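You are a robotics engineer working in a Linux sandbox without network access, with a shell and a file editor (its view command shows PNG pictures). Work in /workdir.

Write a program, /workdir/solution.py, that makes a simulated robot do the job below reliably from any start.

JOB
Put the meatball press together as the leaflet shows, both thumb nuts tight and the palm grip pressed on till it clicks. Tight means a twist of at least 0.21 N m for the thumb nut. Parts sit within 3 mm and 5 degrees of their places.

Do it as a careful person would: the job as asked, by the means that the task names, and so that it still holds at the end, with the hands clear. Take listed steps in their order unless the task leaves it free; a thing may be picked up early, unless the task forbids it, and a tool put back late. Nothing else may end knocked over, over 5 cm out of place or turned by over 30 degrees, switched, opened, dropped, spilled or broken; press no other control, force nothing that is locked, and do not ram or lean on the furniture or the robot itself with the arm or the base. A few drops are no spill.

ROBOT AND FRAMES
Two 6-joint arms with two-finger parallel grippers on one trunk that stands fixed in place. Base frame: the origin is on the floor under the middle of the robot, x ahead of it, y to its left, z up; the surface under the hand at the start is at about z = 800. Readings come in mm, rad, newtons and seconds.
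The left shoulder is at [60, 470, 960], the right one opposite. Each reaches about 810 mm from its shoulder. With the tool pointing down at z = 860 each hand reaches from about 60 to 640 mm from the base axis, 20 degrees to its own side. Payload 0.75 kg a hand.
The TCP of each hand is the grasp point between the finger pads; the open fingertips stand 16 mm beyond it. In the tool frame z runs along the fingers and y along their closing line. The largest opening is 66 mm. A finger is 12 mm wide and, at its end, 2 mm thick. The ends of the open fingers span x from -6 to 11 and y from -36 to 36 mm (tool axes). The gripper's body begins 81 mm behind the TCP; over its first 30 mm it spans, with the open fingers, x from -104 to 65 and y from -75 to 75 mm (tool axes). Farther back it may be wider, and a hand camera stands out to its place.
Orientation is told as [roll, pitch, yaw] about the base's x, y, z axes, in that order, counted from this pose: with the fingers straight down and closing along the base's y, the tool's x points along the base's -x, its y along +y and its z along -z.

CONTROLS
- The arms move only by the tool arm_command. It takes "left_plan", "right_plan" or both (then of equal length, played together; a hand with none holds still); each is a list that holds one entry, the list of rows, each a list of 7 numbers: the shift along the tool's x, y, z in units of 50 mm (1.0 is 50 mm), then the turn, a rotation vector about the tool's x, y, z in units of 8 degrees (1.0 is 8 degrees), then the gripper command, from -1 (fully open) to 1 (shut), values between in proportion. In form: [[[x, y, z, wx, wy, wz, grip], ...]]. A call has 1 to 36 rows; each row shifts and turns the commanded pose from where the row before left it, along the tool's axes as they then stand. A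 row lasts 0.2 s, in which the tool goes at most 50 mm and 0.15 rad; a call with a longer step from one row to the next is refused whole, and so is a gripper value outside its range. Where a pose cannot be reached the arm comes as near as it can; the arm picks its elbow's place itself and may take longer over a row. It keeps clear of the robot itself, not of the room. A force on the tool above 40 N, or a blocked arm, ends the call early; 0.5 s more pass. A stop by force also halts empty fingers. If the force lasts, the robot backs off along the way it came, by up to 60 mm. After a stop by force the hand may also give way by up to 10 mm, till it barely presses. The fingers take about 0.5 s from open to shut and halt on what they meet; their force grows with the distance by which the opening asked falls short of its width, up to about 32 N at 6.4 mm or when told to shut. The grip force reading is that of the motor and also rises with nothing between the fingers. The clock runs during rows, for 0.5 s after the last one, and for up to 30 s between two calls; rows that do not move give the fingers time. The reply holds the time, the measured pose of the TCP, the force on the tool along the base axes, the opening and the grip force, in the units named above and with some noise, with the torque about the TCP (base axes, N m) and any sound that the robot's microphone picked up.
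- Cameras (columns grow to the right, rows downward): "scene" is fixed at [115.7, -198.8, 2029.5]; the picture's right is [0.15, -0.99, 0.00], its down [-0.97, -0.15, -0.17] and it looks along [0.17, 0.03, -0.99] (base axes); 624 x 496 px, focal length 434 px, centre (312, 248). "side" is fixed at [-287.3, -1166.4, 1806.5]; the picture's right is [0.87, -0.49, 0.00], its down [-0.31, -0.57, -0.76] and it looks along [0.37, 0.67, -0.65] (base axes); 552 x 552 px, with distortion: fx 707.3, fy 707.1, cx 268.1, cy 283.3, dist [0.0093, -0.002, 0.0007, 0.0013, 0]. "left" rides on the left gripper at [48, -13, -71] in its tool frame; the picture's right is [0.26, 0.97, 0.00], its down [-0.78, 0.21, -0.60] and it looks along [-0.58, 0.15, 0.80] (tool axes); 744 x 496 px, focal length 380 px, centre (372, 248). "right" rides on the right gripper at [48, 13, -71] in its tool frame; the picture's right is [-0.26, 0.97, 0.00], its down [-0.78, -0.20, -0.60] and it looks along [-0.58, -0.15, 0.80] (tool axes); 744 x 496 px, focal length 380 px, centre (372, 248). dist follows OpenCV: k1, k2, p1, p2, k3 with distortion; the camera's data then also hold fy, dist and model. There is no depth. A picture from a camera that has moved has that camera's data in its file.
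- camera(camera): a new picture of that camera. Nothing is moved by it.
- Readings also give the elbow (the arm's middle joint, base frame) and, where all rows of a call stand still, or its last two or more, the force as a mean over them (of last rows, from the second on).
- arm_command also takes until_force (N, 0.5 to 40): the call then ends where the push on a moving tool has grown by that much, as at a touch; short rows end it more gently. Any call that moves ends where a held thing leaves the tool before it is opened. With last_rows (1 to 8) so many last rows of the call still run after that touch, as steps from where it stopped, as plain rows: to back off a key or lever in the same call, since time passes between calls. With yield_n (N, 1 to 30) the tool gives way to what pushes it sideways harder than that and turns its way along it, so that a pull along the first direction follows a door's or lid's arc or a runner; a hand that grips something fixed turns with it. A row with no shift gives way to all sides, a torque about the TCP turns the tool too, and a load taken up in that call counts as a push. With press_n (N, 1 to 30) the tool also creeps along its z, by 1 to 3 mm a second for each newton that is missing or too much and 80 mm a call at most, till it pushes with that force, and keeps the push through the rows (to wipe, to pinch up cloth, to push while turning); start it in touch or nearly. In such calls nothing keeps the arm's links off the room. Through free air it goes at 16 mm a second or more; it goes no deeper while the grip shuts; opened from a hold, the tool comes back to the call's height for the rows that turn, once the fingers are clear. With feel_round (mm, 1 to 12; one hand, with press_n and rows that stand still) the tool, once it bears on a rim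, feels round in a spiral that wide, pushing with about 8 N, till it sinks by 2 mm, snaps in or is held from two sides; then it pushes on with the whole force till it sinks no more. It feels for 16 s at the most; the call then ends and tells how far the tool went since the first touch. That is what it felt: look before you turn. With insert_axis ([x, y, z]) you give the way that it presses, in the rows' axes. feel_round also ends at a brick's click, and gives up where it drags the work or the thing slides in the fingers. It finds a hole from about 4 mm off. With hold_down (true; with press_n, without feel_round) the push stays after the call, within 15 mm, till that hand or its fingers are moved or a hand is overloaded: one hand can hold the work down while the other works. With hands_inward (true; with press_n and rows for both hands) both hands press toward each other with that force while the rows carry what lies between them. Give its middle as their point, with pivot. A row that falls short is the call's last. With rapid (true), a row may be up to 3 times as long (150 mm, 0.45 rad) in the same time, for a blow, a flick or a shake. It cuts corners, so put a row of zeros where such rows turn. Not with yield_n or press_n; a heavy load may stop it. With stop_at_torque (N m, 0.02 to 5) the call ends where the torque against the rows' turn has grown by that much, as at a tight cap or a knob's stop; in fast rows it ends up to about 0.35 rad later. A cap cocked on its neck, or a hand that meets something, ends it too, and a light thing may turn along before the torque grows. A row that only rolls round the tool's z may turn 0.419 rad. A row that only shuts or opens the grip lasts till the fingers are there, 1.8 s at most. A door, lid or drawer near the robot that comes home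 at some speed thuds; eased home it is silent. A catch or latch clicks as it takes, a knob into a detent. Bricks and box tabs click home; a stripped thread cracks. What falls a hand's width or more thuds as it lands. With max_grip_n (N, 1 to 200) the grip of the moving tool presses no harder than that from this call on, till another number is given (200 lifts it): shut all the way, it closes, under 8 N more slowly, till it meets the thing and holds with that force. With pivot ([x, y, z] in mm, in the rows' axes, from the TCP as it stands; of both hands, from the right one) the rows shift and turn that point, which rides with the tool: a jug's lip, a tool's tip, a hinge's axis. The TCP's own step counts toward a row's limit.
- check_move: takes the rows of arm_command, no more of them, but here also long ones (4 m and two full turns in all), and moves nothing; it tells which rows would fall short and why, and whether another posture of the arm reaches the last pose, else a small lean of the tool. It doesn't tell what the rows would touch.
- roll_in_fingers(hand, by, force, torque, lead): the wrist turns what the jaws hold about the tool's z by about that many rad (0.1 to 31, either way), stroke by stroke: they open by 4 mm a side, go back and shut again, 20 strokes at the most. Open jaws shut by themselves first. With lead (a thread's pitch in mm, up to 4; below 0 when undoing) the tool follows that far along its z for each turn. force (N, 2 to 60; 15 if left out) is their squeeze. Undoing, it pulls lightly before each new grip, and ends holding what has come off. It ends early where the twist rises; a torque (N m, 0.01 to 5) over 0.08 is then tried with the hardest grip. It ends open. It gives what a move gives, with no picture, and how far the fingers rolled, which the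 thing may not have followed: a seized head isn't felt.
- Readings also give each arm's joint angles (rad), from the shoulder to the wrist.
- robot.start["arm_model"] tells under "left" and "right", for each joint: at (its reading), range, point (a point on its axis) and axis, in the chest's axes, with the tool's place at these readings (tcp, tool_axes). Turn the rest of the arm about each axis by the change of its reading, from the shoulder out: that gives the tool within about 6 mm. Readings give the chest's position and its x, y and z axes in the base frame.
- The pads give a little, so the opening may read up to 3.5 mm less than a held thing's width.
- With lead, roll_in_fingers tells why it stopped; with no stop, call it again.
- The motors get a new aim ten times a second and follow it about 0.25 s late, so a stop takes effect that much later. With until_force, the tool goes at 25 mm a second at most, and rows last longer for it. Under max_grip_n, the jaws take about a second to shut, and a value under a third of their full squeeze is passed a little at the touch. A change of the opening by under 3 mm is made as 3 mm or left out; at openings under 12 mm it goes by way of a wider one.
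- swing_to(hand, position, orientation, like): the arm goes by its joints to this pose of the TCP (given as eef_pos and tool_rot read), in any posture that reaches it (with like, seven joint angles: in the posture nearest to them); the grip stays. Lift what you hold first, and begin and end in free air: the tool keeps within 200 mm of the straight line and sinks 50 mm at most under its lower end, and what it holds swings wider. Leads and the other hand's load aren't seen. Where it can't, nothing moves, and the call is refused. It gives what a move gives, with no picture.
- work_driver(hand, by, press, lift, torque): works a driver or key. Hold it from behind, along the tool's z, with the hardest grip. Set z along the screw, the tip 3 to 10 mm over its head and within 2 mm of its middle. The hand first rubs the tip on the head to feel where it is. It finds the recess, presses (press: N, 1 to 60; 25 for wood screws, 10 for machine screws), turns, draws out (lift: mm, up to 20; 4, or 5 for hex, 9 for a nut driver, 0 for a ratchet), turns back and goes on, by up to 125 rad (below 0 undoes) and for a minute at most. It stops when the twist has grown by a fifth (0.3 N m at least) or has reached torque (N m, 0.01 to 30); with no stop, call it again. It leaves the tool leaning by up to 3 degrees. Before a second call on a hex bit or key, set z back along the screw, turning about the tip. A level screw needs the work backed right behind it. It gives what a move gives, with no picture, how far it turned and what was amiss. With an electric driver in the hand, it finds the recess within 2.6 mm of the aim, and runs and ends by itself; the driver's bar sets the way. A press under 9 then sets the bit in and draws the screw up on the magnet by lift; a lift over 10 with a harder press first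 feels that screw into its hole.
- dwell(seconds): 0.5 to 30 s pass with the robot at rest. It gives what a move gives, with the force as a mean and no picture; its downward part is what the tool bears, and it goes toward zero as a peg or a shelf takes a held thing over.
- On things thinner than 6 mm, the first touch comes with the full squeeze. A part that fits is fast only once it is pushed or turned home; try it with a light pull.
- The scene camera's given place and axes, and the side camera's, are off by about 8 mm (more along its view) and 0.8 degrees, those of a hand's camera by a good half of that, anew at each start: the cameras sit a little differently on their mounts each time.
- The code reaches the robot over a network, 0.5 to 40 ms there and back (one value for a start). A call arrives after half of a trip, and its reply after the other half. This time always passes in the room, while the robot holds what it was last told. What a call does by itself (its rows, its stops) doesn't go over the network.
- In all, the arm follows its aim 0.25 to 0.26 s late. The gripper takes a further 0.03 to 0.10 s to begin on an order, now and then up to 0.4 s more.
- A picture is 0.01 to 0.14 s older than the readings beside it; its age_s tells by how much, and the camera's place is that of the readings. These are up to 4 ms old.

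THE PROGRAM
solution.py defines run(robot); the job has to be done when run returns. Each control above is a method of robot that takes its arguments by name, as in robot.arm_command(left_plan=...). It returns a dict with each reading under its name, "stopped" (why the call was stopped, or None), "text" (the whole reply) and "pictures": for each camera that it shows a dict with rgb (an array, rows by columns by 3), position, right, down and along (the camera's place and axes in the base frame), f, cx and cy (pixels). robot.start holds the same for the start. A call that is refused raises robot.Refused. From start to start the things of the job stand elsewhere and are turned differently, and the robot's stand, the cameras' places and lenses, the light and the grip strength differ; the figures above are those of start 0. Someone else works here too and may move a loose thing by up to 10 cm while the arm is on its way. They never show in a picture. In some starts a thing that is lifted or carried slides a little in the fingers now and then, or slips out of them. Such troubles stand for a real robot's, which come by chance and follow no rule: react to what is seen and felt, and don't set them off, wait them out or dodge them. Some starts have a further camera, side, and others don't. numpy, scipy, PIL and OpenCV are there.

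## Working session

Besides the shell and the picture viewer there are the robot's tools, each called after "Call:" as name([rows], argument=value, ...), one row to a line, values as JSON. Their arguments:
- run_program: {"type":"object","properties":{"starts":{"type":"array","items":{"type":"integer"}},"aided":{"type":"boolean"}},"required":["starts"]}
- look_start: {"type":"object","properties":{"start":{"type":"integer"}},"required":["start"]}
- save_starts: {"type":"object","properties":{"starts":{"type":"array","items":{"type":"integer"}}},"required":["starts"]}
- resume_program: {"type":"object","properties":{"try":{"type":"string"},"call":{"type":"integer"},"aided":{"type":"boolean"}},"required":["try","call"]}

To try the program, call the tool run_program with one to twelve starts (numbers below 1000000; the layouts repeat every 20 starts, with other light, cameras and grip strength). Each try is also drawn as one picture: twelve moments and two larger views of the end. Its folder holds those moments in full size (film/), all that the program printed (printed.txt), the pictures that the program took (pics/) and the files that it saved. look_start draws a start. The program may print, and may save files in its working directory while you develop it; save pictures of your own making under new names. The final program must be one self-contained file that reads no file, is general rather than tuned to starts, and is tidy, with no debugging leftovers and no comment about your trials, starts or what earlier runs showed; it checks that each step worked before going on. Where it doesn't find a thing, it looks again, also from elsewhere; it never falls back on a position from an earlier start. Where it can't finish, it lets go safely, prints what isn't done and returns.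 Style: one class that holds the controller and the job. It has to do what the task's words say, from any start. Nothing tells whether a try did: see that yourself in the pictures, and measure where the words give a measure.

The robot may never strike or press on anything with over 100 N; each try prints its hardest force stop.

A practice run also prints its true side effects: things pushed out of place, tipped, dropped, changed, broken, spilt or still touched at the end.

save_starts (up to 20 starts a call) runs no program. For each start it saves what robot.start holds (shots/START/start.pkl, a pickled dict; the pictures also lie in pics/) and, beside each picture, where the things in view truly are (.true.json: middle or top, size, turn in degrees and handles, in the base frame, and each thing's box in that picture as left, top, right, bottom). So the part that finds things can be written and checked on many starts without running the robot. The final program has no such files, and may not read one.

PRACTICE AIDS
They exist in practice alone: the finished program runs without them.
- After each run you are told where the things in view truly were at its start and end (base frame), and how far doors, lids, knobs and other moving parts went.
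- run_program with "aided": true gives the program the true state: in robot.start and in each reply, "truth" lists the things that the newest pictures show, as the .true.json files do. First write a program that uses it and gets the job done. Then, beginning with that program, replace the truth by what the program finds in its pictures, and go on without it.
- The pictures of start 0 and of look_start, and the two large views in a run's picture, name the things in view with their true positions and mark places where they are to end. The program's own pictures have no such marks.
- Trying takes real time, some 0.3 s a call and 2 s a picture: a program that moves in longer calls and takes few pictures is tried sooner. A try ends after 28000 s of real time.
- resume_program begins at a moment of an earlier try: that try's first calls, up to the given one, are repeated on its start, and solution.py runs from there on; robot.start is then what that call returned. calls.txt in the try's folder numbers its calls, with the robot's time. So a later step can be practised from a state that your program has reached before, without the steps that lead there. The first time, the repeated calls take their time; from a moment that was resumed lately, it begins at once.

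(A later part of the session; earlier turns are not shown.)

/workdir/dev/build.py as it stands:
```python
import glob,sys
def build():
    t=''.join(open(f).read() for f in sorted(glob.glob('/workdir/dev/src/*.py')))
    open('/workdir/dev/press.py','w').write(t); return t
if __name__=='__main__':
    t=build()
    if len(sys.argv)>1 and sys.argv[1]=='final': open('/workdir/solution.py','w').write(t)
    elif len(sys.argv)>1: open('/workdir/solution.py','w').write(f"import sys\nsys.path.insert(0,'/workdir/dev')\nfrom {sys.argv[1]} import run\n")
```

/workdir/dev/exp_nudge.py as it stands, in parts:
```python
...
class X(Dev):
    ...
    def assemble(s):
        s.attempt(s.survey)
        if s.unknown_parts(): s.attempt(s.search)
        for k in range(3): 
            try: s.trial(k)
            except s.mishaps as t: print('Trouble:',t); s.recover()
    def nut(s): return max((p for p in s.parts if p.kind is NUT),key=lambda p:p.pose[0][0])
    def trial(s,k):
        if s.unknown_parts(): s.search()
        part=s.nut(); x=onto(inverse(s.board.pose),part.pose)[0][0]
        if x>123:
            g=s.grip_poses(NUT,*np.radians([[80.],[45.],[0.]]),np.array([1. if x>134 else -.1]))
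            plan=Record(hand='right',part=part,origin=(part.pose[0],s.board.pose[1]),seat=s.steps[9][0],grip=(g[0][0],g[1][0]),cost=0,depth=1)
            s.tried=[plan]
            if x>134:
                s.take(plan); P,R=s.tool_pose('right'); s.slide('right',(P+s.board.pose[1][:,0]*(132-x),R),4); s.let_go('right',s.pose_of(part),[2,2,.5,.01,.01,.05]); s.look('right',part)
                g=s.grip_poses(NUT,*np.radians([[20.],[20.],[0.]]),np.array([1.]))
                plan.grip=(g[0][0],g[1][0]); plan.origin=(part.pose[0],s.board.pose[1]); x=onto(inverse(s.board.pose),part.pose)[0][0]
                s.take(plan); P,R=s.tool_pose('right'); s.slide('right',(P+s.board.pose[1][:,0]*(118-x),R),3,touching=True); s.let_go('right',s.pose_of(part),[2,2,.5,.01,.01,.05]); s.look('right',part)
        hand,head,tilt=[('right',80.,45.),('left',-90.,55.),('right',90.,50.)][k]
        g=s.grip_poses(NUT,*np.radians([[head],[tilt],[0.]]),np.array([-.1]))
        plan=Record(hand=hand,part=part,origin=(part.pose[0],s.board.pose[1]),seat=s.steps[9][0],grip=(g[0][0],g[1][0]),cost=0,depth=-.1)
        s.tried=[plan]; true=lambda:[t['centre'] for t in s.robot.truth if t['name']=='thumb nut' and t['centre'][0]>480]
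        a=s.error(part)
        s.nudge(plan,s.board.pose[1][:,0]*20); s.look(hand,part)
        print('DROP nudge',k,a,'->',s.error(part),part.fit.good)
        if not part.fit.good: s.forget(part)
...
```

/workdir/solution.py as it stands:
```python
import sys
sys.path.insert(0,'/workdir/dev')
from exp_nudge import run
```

Call:
run_program(starts=[31,51,71,91,131,211], aided=true)

```text
start 31: the program ran to its end; ended at 69 s after 47 calls; force stops 0; side effects: none; picture: runs/039_start31/film.png
truly, at the start (base frame, mm): catch cup middle [448.0, 358.0, 827.0], turned -90.0 degrees; cradle plate middle [460.0, 217.0, 824.0], turned -90.0 degrees; brass die middle [375.0, -220.0, 822.0], turned 56.0 degrees; seal ring middle [448.0, -223.0, 819.0], turned -90.0 degrees; press barrel middle [450.0, -349.0, 838.0], turned -150.0 degrees; press plunger middle [390.0, -153.0, 863.0], turned 0.0 degrees; bridge bar middle [384.0, 217.0, 822.0], turned -90.0 degrees; short spacer middle [280.0, 140.0, 826.0], turned -97.0 degrees; long spacer middle [374.0, 330.0, 848.0], turned -23.0 degrees; short spacer middle [315.0, 193.0, 835.0], turned -176.0 degrees; long spacer middle [309.0, 331.0, 848.0], turned -113.0 degrees; thumb nut middle [518.0, -40.0, 807.0], turned -153.0 degrees; thumb nut middle [315.0, -267.0, 816.0], turned 3.0 degrees; palm grip middle [348.0, -336.0, 825.0], turned -90.0 degrees; press base middle [398.0, 12.0, 902.0], turned -90.0 degrees; draining board middle [398.0, 12.0, 812.0], turned -90.0 degrees
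truly, at the end (base frame, mm): catch cup middle [448.0, 358.0, 827.0], turned -90.0 degrees; cradle plate middle [460.0, 217.0, 824.0], turned -90.0 degrees; brass die middle [375.0, -220.0, 822.0], turned 56.0 degrees; seal ring middle [448.0, -223.0, 819.0], turned -90.0 degrees; press barrel middle [450.0, -349.0, 838.0], turned -150.0 degrees; press plunger middle [390.0, -153.0, 863.0], turned 0.0 degrees; bridge bar middle [384.0, 217.0, 822.0], turned -90.0 degrees; short spacer middle [280.0, 140.0, 826.0], turned -97.0 degrees; long spacer middle [374.0, 330.0, 848.0], turned -23.0 degrees; short spacer middle [315.0, 193.0, 835.0], turned -176.0 degrees; long spacer middle [309.0, 331.0, 848.0], turned -113.0 degrees; thumb nut middle [518.0, -40.0, 807.0], turned -153.0 degrees; thumb nut middle [315.0, -267.0, 816.0], turned 3.0 degrees; palm grip middle [348.0, -336.0, 825.0], turned -90.0 degrees; meatball press leaflet middle [388.0, -618.0, 933.0], turned -89.0 degrees
TypeError: X.trial() takes 2 positional arguments but 3 were given
end #47 real 84

start 51: the program ran to its end; ended at 68 s after 47 calls; force stops 0; side effects: none; picture: runs/039_start51/film.png
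truly, at the start (base frame, mm): catch cup middle [448.0, 358.0, 827.0], turned -90.0 degrees; cradle plate middle [460.0, 217.0, 824.0], turned -90.0 degrees; brass die middle [375.0, -220.0, 822.0], turned 56.0 degrees; seal ring middle [448.0, -223.0, 819.0], turned -90.0 degrees; press barrel middle [450.0, -349.0, 838.0], turned -150.0 degrees; press plunger middle [390.0, -153.0, 863.0], turned 0.0 degrees; bridge bar middle [384.0, 217.0, 822.0], turned -90.0 degrees; short spacer middle [280.0, 140.0, 826.0], turned -97.0 degrees; long spacer middle [374.0, 330.0, 848.0], turned -23.0 degrees; short spacer middle [315.0, 193.0, 835.0], turned -176.0 degrees; long spacer middle [309.0, 331.0, 848.0], turned -113.0 degrees; thumb nut middle [518.0, -40.0, 807.0], turned -153.0 degrees; thumb nut middle [315.0, -267.0, 816.0], turned 3.0 degrees; palm grip middle [348.0, -336.0, 825.0], turned -90.0 degrees; press base middle [398.0, 12.0, 902.0], turned -90.0 degrees; draining board middle [398.0, 12.0, 812.0], turned -90.0 degrees
truly, at the end (base frame, mm): catch cup middle [448.0, 358.0, 827.0], turned -90.0 degrees; cradle plate middle [460.0, 217.0, 824.0], turned -90.0 degrees; brass die middle [375.0, -220.0, 822.0], turned 56.0 degrees; seal ring middle [448.0, -223.0, 819.0], turned -90.0 degrees; press barrel middle [450.0, -349.0, 838.0], turned -150.0 degrees; press plunger middle [390.0, -153.0, 863.0], turned 0.0 degrees; bridge bar middle [384.0, 217.0, 822.0], turned -90.0 degrees; short spacer middle [280.0, 140.0, 826.0], turned -97.0 degrees; long spacer middle [374.0, 330.0, 848.0], turned -23.0 degrees; short spacer middle [315.0, 193.0, 835.0], turned -176.0 degrees; long spacer middle [309.0, 331.0, 848.0], turned -113.0 degrees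; thumb nut middle [518.0, -40.0, 807.0], turned -153.0 degrees; thumb nut middle [315.0, -267.0, 816.0], turned 3.0 degrees; palm grip middle [348.0, -336.0, 825.0], turned -90.0 degrees; meatball press leaflet middle [388.0, -618.0, 933.0], turned -89.0 degrees
TypeError: X.trial() takes 2 positional arguments but 3 were given
end #47 real 82

start 71: the program ran to its end; ended at 68 s after 47 calls; force stops 0; side effects: none; picture: runs/039_start71/film.png
truly, at the start (base frame, mm): catch cup middle [448.0, 358.0, 827.0], turned -90.0 degrees; cradle plate middle [460.0, 217.0, 824.0], turned -90.0 degrees; brass die middle [375.0, -220.0, 822.0], turned 56.0 degrees; seal ring middle [448.0, -223.0, 819.0], turned -90.0 degrees; press barrel middle [450.0, -349.0, 838.0], turned -150.0 degrees; press plunger middle [390.0, -153.0, 863.0], turned 0.0 degrees; bridge bar middle [384.0, 217.0, 822.0], turned -90.0 degrees; short spacer middle [280.0, 140.0, 826.0], turned -97.0 degrees; long spacer middle [374.0, 330.0, 848.0], turned -23.0 degrees; short spacer middle [315.0, 193.0, 835.0], turned -176.0 degrees; long spacer middle [309.0, 331.0, 848.0], turned -113.0 degrees; thumb nut middle [518.0, -40.0, 807.0], turned -153.0 degrees; thumb nut middle [315.0, -267.0, 816.0], turned 3.0 degrees; palm grip middle [348.0, -336.0, 825.0], turned -90.0 degrees; press base middle [398.0, 12.0, 902.0], turned -90.0 degrees; draining board middle [398.0, 12.0, 812.0], turned -90.0 degrees
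truly, at the end (base frame, mm): catch cup middle [448.0, 358.0, 827.0], turned -90.0 degrees; cradle plate middle [460.0, 217.0, 824.0], turned -90.0 degrees; brass die middle [375.0, -220.0, 822.0], turned 56.0 degrees; seal ring middle [448.0, -223.0, 819.0], turned -90.0 degrees; press barrel middle [450.0, -349.0, 838.0], turned -150.0 degrees; press plunger middle [390.0, -153.0, 863.0], turned 0.0 degrees; bridge bar middle [384.0, 217.0, 822.0], turned -90.0 degrees; short spacer middle [280.0, 140.0, 826.0], turned -97.0 degrees; long spacer middle [374.0, 330.0, 848.0], turned -23.0 degrees; short spacer middle [315.0, 193.0, 835.0], turned -176.0 degrees; long spacer middle [309.0, 331.0, 848.0], turned -113.0 degrees; thumb nut middle [518.0, -40.0, 807.0], turned -153.0 degrees; thumb nut middle [315.0, -267.0, 816.0], turned 3.0 degrees; palm grip middle [348.0, -336.0, 825.0], turned -90.0 degrees; meatball press leaflet middle [388.0, -618.0, 933.0], turned -89.0 degrees
TypeError: X.trial() takes 2 positional arguments but 3 were given
end #47 real 80

start 91: the program ran to its end; ended at 69 s after 47 calls; force stops 0; side effects: none; picture: runs/039_start91/film.png
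truly, at the start (base frame, mm): catch cup middle [448.0, 358.0, 827.0], turned -90.0 degrees; cradle plate middle [460.0, 217.0, 824.0], turned -90.0 degrees; brass die middle [375.0, -220.0, 822.0], turned 56.0 degrees; seal ring middle [448.0, -223.0, 819.0], turned -90.0 degrees; press barrel middle [450.0, -349.0, 838.0], turned -150.0 degrees; press plunger middle [390.0, -153.0, 863.0], turned 0.0 degrees; bridge bar middle [384.0, 217.0, 822.0], turned -90.0 degrees; short spacer middle [280.0, 140.0, 826.0], turned -97.0 degrees; long spacer middle [374.0, 330.0, 848.0], turned -23.0 degrees; short spacer middle [315.0, 193.0, 835.0], turned -176.0 degrees; long spacer middle [309.0, 331.0, 848.0], turned -113.0 degrees; thumb nut middle [518.0, -40.0, 807.0], turned -153.0 degrees; thumb nut middle [315.0, -267.0, 816.0], turned 3.0 degrees; palm grip middle [348.0, -336.0, 825.0], turned -90.0 degrees; press base middle [398.0, 12.0, 902.0], turned -90.0 degrees; draining board middle [398.0, 12.0, 812.0], turned -90.0 degrees
truly, at the end (base frame, mm): catch cup middle [448.0, 358.0, 827.0], turned -90.0 degrees; cradle plate middle [460.0, 217.0, 824.0], turned -90.0 degrees; brass die middle [375.0, -220.0, 822.0], turned 56.0 degrees; seal ring middle [448.0, -223.0, 819.0], turned -90.0 degrees; press barrel middle [450.0, -349.0, 838.0], turned -150.0 degrees; press plunger middle [390.0, -153.0, 863.0], turned 0.0 degrees; bridge bar middle [384.0, 217.0, 822.0], turned -90.0 degrees; short spacer middle [280.0, 140.0, 826.0], turned -97.0 degrees; long spacer middle [374.0, 330.0, 848.0], turned -23.0 degrees; short spacer middle [315.0, 193.0, 835.0], turned -176.0 degrees; long spacer middle [309.0, 331.0, 848.0], turned -113.0 degrees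; thumb nut middle [518.0, -40.0, 807.0], turned -153.0 degrees; thumb nut middle [315.0, -267.0, 816.0], turned 3.0 degrees; palm grip middle [348.0, -336.0, 825.0], turned -90.0 degrees; meatball press leaflet middle [388.0, -618.0, 933.0], turned -89.0 degrees
TypeError: X.trial() takes 2 positional arguments but 3 were given
end #47 real 88

start 131: the program ran to its end; ended at 69 s after 47 calls; force stops 0; side effects: none; picture: runs/039_start131/film.png
truly, at the start (base frame, mm): catch cup middle [448.0, 358.0, 827.0], turned -90.0 degrees; cradle plate middle [460.0, 217.0, 824.0], turned -90.0 degrees; brass die middle [375.0, -220.0, 822.0], turned 56.0 degrees; seal ring middle [448.0, -223.0, 819.0], turned -90.0 degrees; press barrel middle [450.0, -349.0, 838.0], turned -150.0 degrees; press plunger middle [390.0, -153.0, 863.0], turned 0.0 degrees; bridge bar middle [384.0, 217.0, 822.0], turned -90.0 degrees; short spacer middle [280.0, 140.0, 826.0], turned -97.0 degrees; long spacer middle [374.0, 330.0, 848.0], turned -23.0 degrees; short spacer middle [315.0, 193.0, 835.0], turned -176.0 degrees; long spacer middle [309.0, 331.0, 848.0], turned -113.0 degrees; thumb nut middle [518.0, -40.0, 807.0], turned -153.0 degrees; thumb nut middle [315.0, -267.0, 816.0], turned 3.0 degrees; palm grip middle [348.0, -336.0, 825.0], turned -90.0 degrees; press base middle [398.0, 12.0, 902.0], turned -90.0 degrees; draining board middle [398.0, 12.0, 812.0], turned -90.0 degrees
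truly, at the end (base frame, mm): catch cup middle [448.0, 358.0, 827.0], turned -90.0 degrees; cradle plate middle [460.0, 217.0, 824.0], turned -90.0 degrees; brass die middle [375.0, -220.0, 822.0], turned 56.0 degrees; seal ring middle [448.0, -223.0, 819.0], turned -90.0 degrees; press barrel middle [450.0, -349.0, 838.0], turned -150.0 degrees; press plunger middle [390.0, -153.0, 863.0], turned 0.0 degrees; bridge bar middle [384.0, 217.0, 822.0], turned -90.0 degrees; short spacer middle [280.0, 140.0, 826.0], turned -97.0 degrees; long spacer middle [374.0, 330.0, 848.0], turned -23.0 degrees; short spacer middle [315.0, 193.0, 835.0], turned -176.0 degrees; long spacer middle [309.0, 331.0, 848.0], turned -113.0 degrees; thumb nut middle [518.0, -40.0, 807.0], turned -153.0 degrees; thumb nut middle [315.0, -267.0, 816.0], turned 3.0 degrees; palm grip middle [348.0, -336.0, 825.0], turned -90.0 degrees; meatball press leaflet middle [388.0, -618.0, 933.0], turned -89.0 degrees
TypeError: X.trial() takes 2 positional arguments but 3 were given
end #47 real 83

start 211: the program ran to its end; ended at 69 s after 47 calls; force stops 0; side effects: none; picture: runs/039_start211/film.png
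truly, at the start (base frame, mm): catch cup middle [448.0, 358.0, 827.0], turned -90.0 degrees; cradle plate middle [460.0, 217.0, 824.0], turned -90.0 degrees; brass die middle [375.0, -220.0, 822.0], turned 56.0 degrees; seal ring middle [448.0, -223.0, 819.0], turned -90.0 degrees; press barrel middle [450.0, -349.0, 838.0], turned -150.0 degrees; press plunger middle [390.0, -153.0, 863.0], turned 0.0 degrees; bridge bar middle [384.0, 217.0, 822.0], turned -90.0 degrees; short spacer middle [280.0, 140.0, 826.0], turned -97.0 degrees; long spacer middle [374.0, 330.0, 848.0], turned -23.0 degrees; short spacer middle [315.0, 193.0, 835.0], turned -176.0 degrees; long spacer middle [309.0, 331.0, 848.0], turned -113.0 degrees; thumb nut middle [518.0, -40.0, 807.0], turned -153.0 degrees; thumb nut middle [315.0, -267.0, 816.0], turned 3.0 degrees; palm grip middle [348.0, -336.0, 825.0], turned -90.0 degrees; press base middle [398.0, 12.0, 902.0], turned -90.0 degrees; draining board middle [398.0, 12.0, 812.0], turned -90.0 degrees
truly, at the end (base frame, mm): catch cup middle [448.0, 358.0, 827.0], turned -90.0 degrees; cradle plate middle [460.0, 217.0, 824.0], turned -90.0 degrees; brass die middle [375.0, -220.0, 822.0], turned 56.0 degrees; seal ring middle [448.0, -223.0, 819.0], turned -90.0 degrees; press barrel middle [450.0, -349.0, 838.0], turned -150.0 degrees; press plunger middle [390.0, -153.0, 863.0], turned 0.0 degrees; bridge bar middle [384.0, 217.0, 822.0], turned -90.0 degrees; short spacer middle [280.0, 140.0, 826.0], turned -97.0 degrees; long spacer middle [374.0, 330.0, 848.0], turned -23.0 degrees; short spacer middle [315.0, 193.0, 835.0], turned -176.0 degrees; long spacer middle [309.0, 331.0, 848.0], turned -113.0 degrees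; thumb nut middle [518.0, -40.0, 807.0], turned -153.0 degrees; thumb nut middle [315.0, -267.0, 816.0], turned 3.0 degrees; palm grip middle [348.0, -336.0, 825.0], turned -90.0 degrees; meatball press leaflet middle [387.0, -618.0, 933.0], turned -89.0 degrees
TypeError: X.trial() takes 2 positional arguments but 3 were given
end #47 real 85
```

```bash
cd /workdir/dev; sed -i 's/s\.trial(k)/s.go_round(k)/; s/def trial(s,k)/def go_round(s,k)/; s/def nut(s)/def far_nut(s)/; s/s\.nut()/s.far_nut()/' exp_nudge.py; grep -c "def pinch\|def go_round\|def far_nut" press.py; python3 -c "import exp_nudge"
```

```text
1
```

Call:
run_program(starts=[31,51,131,211], aided=true)

```text
start 31: the program ran to its end; ended at 235 s after 137 calls; force stops 0; side effects: none; picture: runs/040_start31/film.png
truly, at the start (base frame, mm): catch cup middle [448.0, 358.0, 827.0], turned -90.0 degrees; cradle plate middle [460.0, 217.0, 824.0], turned -90.0 degrees; brass die middle [375.0, -220.0, 822.0], turned 56.0 degrees; seal ring middle [448.0, -223.0, 819.0], turned -90.0 degrees; press barrel middle [450.0, -349.0, 838.0], turned -150.0 degrees; press plunger middle [390.0, -153.0, 863.0], turned 0.0 degrees; bridge bar middle [384.0, 217.0, 822.0], turned -90.0 degrees; short spacer middle [280.0, 140.0, 826.0], turned -97.0 degrees; long spacer middle [374.0, 330.0, 848.0], turned -23.0 degrees; short spacer middle [315.0, 193.0, 835.0], turned -176.0 degrees; long spacer middle [309.0, 331.0, 848.0], turned -113.0 degrees; thumb nut middle [518.0, -40.0, 807.0], turned -153.0 degrees; thumb nut middle [315.0, -267.0, 816.0], turned 3.0 degrees; palm grip middle [348.0, -336.0, 825.0], turned -90.0 degrees; press base middle [398.0, 12.0, 902.0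], turned -90.0 degrees; draining board middle [398.0, 12.0, 812.0], turned -90.0 degrees
truly, at the end (base frame, mm): catch cup middle [448.0, 358.0, 827.0], turned -90.0 degrees; cradle plate middle [460.0, 217.0, 824.0], turned -90.0 degrees; brass die middle [375.0, -220.0, 822.0], turned 56.0 degrees; seal ring middle [448.0, -223.0, 819.0], turned -90.0 degrees; press barrel middle [450.0, -349.0, 838.0], turned -150.0 degrees; press plunger middle [390.0, -153.0, 863.0], turned 0.0 degrees; bridge bar middle [384.0, 217.0, 822.0], turned -90.0 degrees; short spacer middle [280.0, 140.0, 826.0], turned -97.0 degrees; long spacer middle [374.0, 330.0, 848.0], turned -23.0 degrees; short spacer middle [315.0, 193.0, 835.0], turned -176.0 degrees; long spacer middle [309.0, 331.0, 848.0], turned -113.0 degrees; thumb nut middle [518.0, -42.0, 807.0], turned -143.0 degrees; thumb nut middle [315.0, -267.0, 816.0], turned 3.0 degrees; palm grip middle [348.0, -336.0, 825.0], turned -90.0 degrees; meatball press leaflet middle [388.0, -618.0, 933.0], turned -89.0 degrees
truly, parts that move: tare key slides from 0 (shut) to 1 (open) mm: -0 at the start, -0 to -0 on the way, -0 at the end; power key slides from 0 (shut) to 1 (open) mm: -0 at the start, -0 to -0 on the way, -0 at the end; light key slides from 0 (shut) to 1 (open) mm: -0 at the start, -0 to -0 on the way, -0 at the end
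DROP nudge 0 at(120.5,-51.8,0.3) e(0.5,0.2,2.3) t1/0 -> at(145.4,-58.3,-1) e(0.4,-0.3,1) t1/0 True
Trouble: the left arm cannot reach a place
Giving up: the left arm was stopped: stopped in row 5 (left hand): the held thing left the tool; the commanded pose is n
Not done: fitting the catch cup, fitting the short spacer, fitting the short spacer, fitting the cradle plate, fitting t
end #137 real 457

start 51: the program ran to its end; ended at 233 s after 134 calls; force stops 0; side effects: none; picture: runs/040_start51/film.png
truly, at the start (base frame, mm): catch cup middle [448.0, 358.0, 827.0], turned -90.0 degrees; cradle plate middle [460.0, 217.0, 824.0], turned -90.0 degrees; brass die middle [375.0, -220.0, 822.0], turned 56.0 degrees; seal ring middle [448.0, -223.0, 819.0], turned -90.0 degrees; press barrel middle [450.0, -349.0, 838.0], turned -150.0 degrees; press plunger middle [390.0, -153.0, 863.0], turned 0.0 degrees; bridge bar middle [384.0, 217.0, 822.0], turned -90.0 degrees; short spacer middle [280.0, 140.0, 826.0], turned -97.0 degrees; long spacer middle [374.0, 330.0, 848.0], turned -23.0 degrees; short spacer middle [315.0, 193.0, 835.0], turned -176.0 degrees; long spacer middle [309.0, 331.0, 848.0], turned -113.0 degrees; thumb nut middle [518.0, -40.0, 807.0], turned -153.0 degrees; thumb nut middle [315.0, -267.0, 816.0], turned 3.0 degrees; palm grip middle [348.0, -336.0, 825.0], turned -90.0 degrees; press base middle [398.0, 12.0, 902.0], turned -90.0 degrees; draining board middle [398.0, 12.0, 812.0], turned -90.0 degrees
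truly, at the end (base frame, mm): catch cup middle [448.0, 358.0, 827.0], turned -90.0 degrees; cradle plate middle [460.0, 217.0, 824.0], turned -90.0 degrees; brass die middle [375.0, -220.0, 822.0], turned 56.0 degrees; seal ring middle [448.0, -223.0, 819.0], turned -90.0 degrees; press barrel middle [450.0, -349.0, 838.0], turned -150.0 degrees; press plunger middle [390.0, -153.0, 863.0], turned 0.0 degrees; bridge bar middle [384.0, 217.0, 822.0], turned -90.0 degrees; short spacer middle [280.0, 140.0, 826.0], turned -97.0 degrees; long spacer middle [374.0, 330.0, 848.0], turned -23.0 degrees; short spacer middle [315.0, 193.0, 835.0], turned -176.0 degrees; long spacer middle [309.0, 331.0, 848.0], turned -113.0 degrees; thumb nut middle [523.0, -44.0, 807.0], turned -162.0 degrees; thumb nut middle [315.0, -267.0, 816.0], turned 4.0 degrees; palm grip middle [348.0, -336.0, 825.0], turned -90.0 degrees; meatball press leaflet middle [388.0, -618.0, 933.0], turned -89.0 degrees
truly, parts that move: tare key slides from 0 (shut) to 1 (open) mm: -0 at the start, -0 to -0 on the way, -0 at the end; power key slides from 0 (shut) to 1 (open) mm: -0 at the start, -0 to -0 on the way, -0 at the end; light key slides from 0 (shut) to 1 (open) mm: -0 at the start, -0 to -0 on the way, -0 at the end
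DROP nudge 0 at(120.7,-53.3,0.6) e(0.7,-1.3,2.6) t2/0 -> at(142.5,-52.4,0.2) e(0.5,-0.4,2.2) t1/0 True
Trouble: the left arm cannot reach a place
Giving up: the left arm was stopped: stopped in row 10 (left hand): the held thing left the tool; the commanded pose is 
Not done: fitting the catch cup, fitting the short spacer, fitting the short spacer, fitting the cradle plate, fitting t
end #134 real 485

start 131: the program ran to its end; ended at 267 s after 162 calls; force stops 0; side effects: none; picture: runs/040_start131/film.png
truly, at the start (base frame, mm): catch cup middle [448.0, 358.0, 827.0], turned -90.0 degrees; cradle plate middle [460.0, 217.0, 824.0], turned -90.0 degrees; brass die middle [375.0, -220.0, 822.0], turned 56.0 degrees; seal ring middle [448.0, -223.0, 819.0], turned -90.0 degrees; press barrel middle [450.0, -349.0, 838.0], turned -150.0 degrees; press plunger middle [390.0, -153.0, 863.0], turned 0.0 degrees; bridge bar middle [384.0, 217.0, 822.0], turned -90.0 degrees; short spacer middle [280.0, 140.0, 826.0], turned -97.0 degrees; long spacer middle [374.0, 330.0, 848.0], turned -23.0 degrees; short spacer middle [315.0, 193.0, 835.0], turned -176.0 degrees; long spacer middle [309.0, 331.0, 848.0], turned -113.0 degrees; thumb nut middle [518.0, -40.0, 807.0], turned -153.0 degrees; thumb nut middle [315.0, -267.0, 816.0], turned 3.0 degrees; palm grip middle [348.0, -336.0, 825.0], turned -90.0 degrees; press base middle [398.0, 12.0, 902.0], turned -90.0 degrees; draining board middle [398.0, 12.0, 812.0], turned -90.0 degrees
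truly, at the end (base frame, mm): catch cup middle [448.0, 358.0, 827.0], turned -90.0 degrees; cradle plate middle [460.0, 217.0, 824.0], turned -90.0 degrees; brass die middle [375.0, -220.0, 822.0], turned 56.0 degrees; seal ring middle [448.0, -223.0, 819.0], turned -90.0 degrees; press barrel middle [450.0, -349.0, 838.0], turned -150.0 degrees; press plunger middle [390.0, -153.0, 863.0], turned 0.0 degrees; bridge bar middle [384.0, 217.0, 822.0], turned -90.0 degrees; short spacer middle [280.0, 140.0, 826.0], turned -97.0 degrees; long spacer middle [374.0, 330.0, 848.0], turned -23.0 degrees; short spacer middle [315.0, 193.0, 835.0], turned -176.0 degrees; long spacer middle [309.0, 331.0, 848.0], turned -113.0 degrees; thumb nut middle [411.0, 325.0, 816.0], turned 148.0 degrees; thumb nut middle [315.0, -267.0, 816.0], turned 3.0 degrees; palm grip middle [348.0, -336.0, 825.0], turned -90.0 degrees; meatball press leaflet middle [388.0, -618.0, 933.0], turned -89.0 degrees
truly, parts that move: light key slides from 0 (shut) to 1 (open) mm: -0 at the start, -0 to -0 on the way, -0 at the end; tare key slides from 0 (shut) to 1 (open) mm: -0 at the start, -0 to -0 on the way, -0 at the end
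DROP nudge 0 at(119.5,-52,1) e(-0.5,0,3) t1/0 -> at(143.3,-56.7,-0.5) e(1.3,-0.7,1.5) t1/0 True
Trouble: the left arm cannot reach a place
Trouble: the right arm cannot reach a place
Not done: fitting the catch cup, fitting the short spacer, fitting the short spacer, fitting the cradle plate, fitting t
end #162 real 537

start 211: the program ran to its end; ended at 263 s after 157 calls; force stops 0; side effects: none; picture: runs/040_start211/film.png
truly, at the start (base frame, mm): catch cup middle [448.0, 358.0, 827.0], turned -90.0 degrees; cradle plate middle [460.0, 217.0, 824.0], turned -90.0 degrees; brass die middle [375.0, -220.0, 822.0], turned 56.0 degrees; seal ring middle [448.0, -223.0, 819.0], turned -90.0 degrees; press barrel middle [450.0, -349.0, 838.0], turned -150.0 degrees; press plunger middle [390.0, -153.0, 863.0], turned 0.0 degrees; bridge bar middle [384.0, 217.0, 822.0], turned -90.0 degrees; short spacer middle [280.0, 140.0, 826.0], turned -97.0 degrees; long spacer middle [374.0, 330.0, 848.0], turned -23.0 degrees; short spacer middle [315.0, 193.0, 835.0], turned -176.0 degrees; long spacer middle [309.0, 331.0, 848.0], turned -113.0 degrees; thumb nut middle [518.0, -40.0, 807.0], turned -153.0 degrees; thumb nut middle [315.0, -267.0, 816.0], turned 3.0 degrees; palm grip middle [348.0, -336.0, 825.0], turned -90.0 degrees; press base middle [398.0, 12.0, 902.0], turned -90.0 degrees; draining board middle [398.0, 12.0, 812.0], turned -90.0 degrees
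truly, at the end (base frame, mm): catch cup middle [448.0, 358.0, 827.0], turned -90.0 degrees; cradle plate middle [460.0, 217.0, 824.0], turned -90.0 degrees; brass die middle [375.0, -220.0, 822.0], turned 56.0 degrees; seal ring middle [448.0, -223.0, 819.0], turned -90.0 degrees; press barrel middle [450.0, -349.0, 838.0], turned -150.0 degrees; press plunger middle [390.0, -153.0, 863.0], turned 0.0 degrees; bridge bar middle [384.0, 217.0, 822.0], turned -90.0 degrees; short spacer middle [280.0, 140.0, 826.0], turned -97.0 degrees; long spacer middle [374.0, 330.0, 848.0], turned -23.0 degrees; short spacer middle [315.0, 193.0, 835.0], turned -176.0 degrees; long spacer middle [309.0, 331.0, 848.0], turned -113.0 degrees; thumb nut middle [406.0, 323.0, 816.0], turned 177.0 degrees; thumb nut middle [315.0, -267.0, 816.0], turned 3.0 degrees; palm grip middle [348.0, -336.0, 825.0], turned -90.0 degrees; meatball press leaflet middle [387.0, -618.0, 933.0], turned -89.0 degrees
truly, parts that move: light key slides from 0 (shut) to 1 (open) mm: -0 at the start, -0 to -0 on the way, -0 at the end; tare key slides from 0 (shut) to 1 (open) mm: -0 at the start, -0 to -0 on the way, -0 at the end
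DROP nudge 0 at(120.4,-52.3,0.5) e(0.4,-0.3,2.5) t1/0 -> at(139.2,-50.7,-0.3) e(1.2,-2.7,1.7) t1/0 True
Trouble: the left arm cannot reach a place
Trouble: the right arm cannot reach a place
Not done: fitting the catch cup, fitting the short spacer, fitting the short spacer, fitting the cradle plate, fitting t
end #157 real 545
```

```bash
cd /workdir/runs; for s in 31 51 131 211; do echo "=== $s"; grep -v "found\|^  #[0-9]* [lr] B" 040_start$s/trace.txt | cut -c1-130 | head -48; done
```

```text
=== 31
  missing [] real 266
== thumb nut right (80,45,0) y62 cost 0.0 #47 t69 real 266 d-0.1 {'lightly': True}
  #62 grip 27: 11.0 N z831.5 F(-2.1,-1.6,0.8) w28.4
  #62 gripped 11.0 N F(-2.1,-1.6,0.8) w28.4
  #67 grip 38: 0.0 N z832.1 F(-2,-1.1,-3.2) w38.0
DROP nudge 0 at(120.5,-51.8,0.3) e(0.5,0.2,2.3) t1/0 -> at(145.4,-58.3,-1) e(0.4,-0.3,1) t1/0 True
== thumb nut right (80,45,0) y62 cost 0.0 #70 t129 real 322 d1 
  #84 grip 0: 32.9 N z822.4 F(12,8,0) w28.8
  #84 gripped 32.9 N F(12,8,0) w28.8
  #87 grip 38: 0.1 N z822.6 F(11.1,7.3,-5) w38.8
== thumb nut right (20,20,0) y62 cost 0.0 #90 t150 real 345 d1 
  #100 grip 0: 33.1 N z821.4 F(-0.7,0.8,2.7) w28.8
  #100 gripped 33.1 N F(-0.7,0.8,2.7) w28.8
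  #103 grip 38: 0.1 N z821.3 F(-3,-3.1,2.1) w38.8
== thumb nut left (-90,55,0) y62 cost 0.0 #106 t171 real 366 d-0.1 {'lightly': True}
  #124 grip 27: 6.4 N z827.8 F(-4.3,2.7,8.8) w27.8
  #124 gripped 6.4 N F(-4.3,2.7,8.8) w27.8
Trouble: the left arm cannot reach a place
  #125 STOPPED stopped in row 5 (left hand): the held thing left the tool; the commanded pose is now the measured one
Giving up: the left arm was stopped: stopped in row 5 (left hand): the held thing left the tool; the commanded pose is now the mea
  SLID #129 thumb nut by 3 turn 9
      held 18/16/s9! at(8.5,306.4,60.1) e(-111.5,360.4,62.1) t29/0
  #134 grip 38: 0.0 N z846.8 F(5.5,-1.8,-1.6) w38.4
Not done: fitting the catch cup, fitting the short spacer, fitting the short spacer, fitting the cradle plate, fitting the brass d
end #137 real 457
=== 51
  missing [] real 270
== thumb nut right (80,45,0) y62 cost 0.0 #47 t68 real 270 d-0.1 {'lightly': True}
  #57 grip 27: 22.0 N z828.8 F(-4.3,-5.5,5) w33.5
  #58 grip 44: 0.1 N z829.0 F(-5,-3.7,3) w43.6
  #62 grip 27: 9.1 N z832.2 F(3.4,2.5,0.9) w28.4
  #62 gripped 9.1 N F(3.4,2.5,0.9) w28.4
  #67 grip 38: 0.1 N z831.0 F(3.2,2.5,-1.8) w38.5
DROP nudge 0 at(120.7,-53.3,0.6) e(0.7,-1.3,2.6) t2/0 -> at(142.5,-52.4,0.2) e(0.5,-0.4,2.2) t1/0 True
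== thumb nut right (80,45,0) y62 cost 0.0 #70 t132 real 347 d1 
  #81 grip 0: 32.7 N z821.6 F(3.6,2.2,2.8) w28.8
  #81 gripped 32.7 N F(3.6,2.2,2.8) w28.8
  #84 grip 38: 0.1 N z821.5 F(11.2,7.2,-2.6) w38.5
== thumb nut right (20,20,0) y62 cost 0.0 #87 t150 real 368 d1 
  #98 grip 0: 33.0 N z821.8 F(2,3.3,2.2) w28.4
  #98 gripped 33.0 N F(2,3.3,2.2) w28.4
  #101 grip 38: 0.1 N z820.8 F(-12.2,-11.6,0.7) w38.5
== thumb nut left (-90,55,0) y62 cost 0.0 #104 t171 real 388 d-0.1 {'lightly': True}
  #122 grip 27: 8.6 N z824.6 F(-8.3,6.1,9.5) w28.4
  #122 gripped 8.6 N F(-8.3,6.1,9.5) w28.4
Trouble: the left arm cannot reach a place
  #123 STOPPED stopped in row 10 (left hand): the held thing left the tool; the commanded pose is now the measured one
Giving up: the left arm was stopped: stopped in row 10 (left hand): the held thing left the tool; the commanded pose is now the me
  SLID #127 thumb nut by 11 turn 6
      held 26/20/s0! at(9.6,308.1,69.4) e(-115.4,364.1,71.4) t12/0
  #131 grip 38: 0.0 N z843.1 F(9.5,-1.8,-3.3) w38.9
Not done: fitting the catch cup, fitting the short spacer, fitting the short spacer, fitting the cradle plate, fitting the brass d
end #134 real 485
=== 131
  missing [] real 269
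== thumb nut right (80,45,0) y62 cost 0.0 #47 t68 real 269 d-0.1 {'lightly': True}
  #65 grip 27: 0.2 N z833.6 F(2.2,0.8,-4.1) w25.2
  #66 grip 44: 0.0 N z834.4 F(7,4.1,-2.9) w43.2
  #74 grip 27: 20.6 N z829.2 F(-2.1,-1.4,0) w33.5
  #75 grip 44: 0.1 N z829.4 F(7.9,4.9,-2.1) w43.5
  #80 grip 27: 11.4 N z831.6 F(-5.6,-4.4,2.2) w28.5
  #80 gripped 11.4 N F(-5.6,-4.4,2.2) w28.5
  #85 grip 38: 0.0 N z831.7 F(8.8,5.1,-2.6) w38.2
DROP nudge 0 at(119.5,-52,1) e(-0.5,0,3) t1/0 -> at(143.3,-56.7,-0.5) e(1.3,-0.7,1.5) t1/0 True
== thumb nut right (80,45,0) y62 cost 0.0 #88 t152 real 373 d1 
  #98 grip 0: 33.0 N z820.7 F(-3,-2.2,4.6) w28.8
  #98 gripped 33.0 N F(-3,-2.2,4.6) w28.8
  #101 grip 38: 0.0 N z820.8 F(11,6.4,-4.4) w38.5
== thumb nut right (20,20,0) y62 cost 0.0 #104 t170 real 395 d1 
  #124 grip 0: 33.1 N z822.2 F(12.4,12.2,-0.6) w28.8
  #124 gripped 33.1 N F(12.4,12.2,-0.6) w28.8
  #127 grip 38: 0.1 N z822.0 F(-4.3,-3.8,1.5) w38.8
== thumb nut left (-90,55,0) y62 cost 0.0 #130 t200 real 425 d-0.1 {'lightly': True}
  #141 grip 27: 18.0 N z827.3 F(-11.8,9.9,5.4) w32.8
  #142 grip 44: 0.1 N z827.2 F(-2.6,1,0) w43.5
  #152 grip 27: 8.8 N z829.6 F(-10.7,9.1,3.1) w28.0
  #152 gripped 8.8 N F(-10.7,9.1,3.1) w28.0
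Trouble: the left arm cannot reach a place
      held 53/47/s2 at(10.1,309.2,54) e(-0.9,0.2,1) t6/6
  #160 grip 38: 0.1 N z848.3 F(9.5,-1.1,-3.2) w39.0
== thumb nut right (90,50,0) y62 cost 0.0 #161 t259 real 531 d-0.1 {'lightly': True}
Trouble: the right arm cannot reach a place
Not done: fitting the catch cup, fitting the short spacer, fitting the short spacer, fitting the cradle plate, fitting the brass d
end #162 real 537
=== 211
  missing [] real 275
== thumb nut right (80,45,0) y62 cost 0.0 #47 t69 real 275 d-0.1 {'lightly': True}
  #63 grip 27: 0.2 N z833.3 F(-1,-0.9,-2.9) w27.0
  #64 grip 44: 0.0 N z834.3 F(3.5,3.1,-3) w43.0
  #68 grip 27: 23.9 N z828.1 F(1.3,-0.2,5.8) w34.2
  #69 grip 44: 0.1 N z827.8 F(-1.2,-0.3,4.8) w43.2
  #79 grip 27: 22.0 N z829.1 F(1.1,0.6,3.2) w34.0
  #80 grip 44: 0.1 N z828.8 F(-7.2,-4.6,1.3) w44.0
  #86 grip 27: 9.2 N z831.2 F(5.7,2.8,0.4) w28.2
  #86 gripped 9.2 N F(5.7,2.8,0.4) w28.2
  #91 grip 38: 0.0 N z831.9 F(3.3,3.4,-0.9) w38.2
DROP nudge 0 at(120.4,-52.3,0.5) e(0.4,-0.3,2.5) t1/0 -> at(139.2,-50.7,-0.3) e(1.2,-2.7,1.7) t1/0 True
== thumb nut right (80,45,0) y62 cost 0.0 #94 t164 real 395 d1 
  #105 grip 0: 33.1 N z821.4 F(-11.5,-7.2,2.9) w27.8
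  #105 gripped 33.1 N F(-11.5,-7.2,2.9) w27.8
  #108 grip 38: 0.1 N z820.6 F(11.4,6,-2.9) w38.5
== thumb nut right (20,20,0) y62 cost 0.0 #111 t182 real 419 d1 
  #122 grip 0: 32.7 N z822.8 F(0.5,0.4,-0.4) w29.0
  #122 gripped 32.7 N F(0.5,0.4,-0.4) w29.0
  #125 grip 38: 0.0 N z822.5 F(-3,-2.5,1.8) w39.0
== thumb nut left (-90,55,0) y62 cost 0.0 #128 t204 real 443 d-0.1 {'lightly': True}
  #146 grip 27: 12.6 N z826.3 F(-1.9,1.3,5.9) w29.2
  #146 gripped 12.6 N F(-1.9,1.3,5.9) w29.2
Trouble: the left arm cannot reach a place
      held 48/40/s2 at(9.8,308,55.6) e(-0.2,1,0.6) t8/8
  #155 grip 38: 0.0 N z845.1 F(-0.1,0.7,-1.4) w38.8
== thumb nut right (90,50,0) y62 cost 0.0 #156 t256 real 539 d-0.1 {'lightly': True}
Trouble: the right arm cannot reach a place
Not done: fitting the catch cup, fitting the short spacer, fitting the short spacer, fitting the cradle plate, fitting the brass d
end #157 real 545
```

```bash
cd /workdir/dev; python3 build.py final; rm -rf src_041; cp -r src src_041; cp ../solution.py final_041.py; wc -l ../solution.py; awk 'length>120' ../solution.py | wc -l; diff final_038.py ../solution.py; cd /tmp && python3 -c "
import importlib.util as u; s=u.spec_from_file_location('s','/workdir/solution.py'); m=u.module_from_spec(s); s.loader.exec_module(m); print(m.run)"
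```

```text
2066 ../solution.py
0
1126c1126
<         position, axes = raised(onto(plan.origin, plan.grip), 4)
---
>         position, axes = raised(onto(plan.origin, plan.grip), 2)
1623a1624,1636
>     def pinch(self, hand, sort, pose):
>         """Takes a part lightly by its edge: lower if the fingers miss it, higher if they catch something else too."""
>         opening = self.arm[hand].opening
>         for _ in range(5):
>             self.grip(hand, sort.width - 2.5, 4)
>             caught = self.width(hand) > sort.width + 2
>             if not caught and self.reply[hand + '_grip_force'] > 4:
>                 return
>             self.grip(hand, opening, 3)
>             pose = raised(pose, 1.5 if caught else -1.5)
>             self.settle(hand, pose, across=1, along=.6)
>         raise self.Trouble(f'the fingers find no hold on the {sort.name}')
> 
1641c1654,1657
<         self.grip(hand, sort.width - 2.5 if lightly else 0, 4)
---
>         if lightly:
>             self.pinch(hand, sort, onto(part.pose, plan.grip))
>         else:
>             self.grip(hand, 0, 4)
1841c1857
<         """Pinches a part lightly, shifts it just above the ground and leaves it there."""
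---
>         """Pinches a part lightly, shifts it over the ground and leaves it there."""
1845,1846c1861
<         for step in (UP * 4, UP * 4 + shift):
<             self.slide(hand, (position + step, axes), 4)
---
>         self.slide(hand, (position + UP + shift, axes), 3)
<function run at 0x7fb19deddd00>
```

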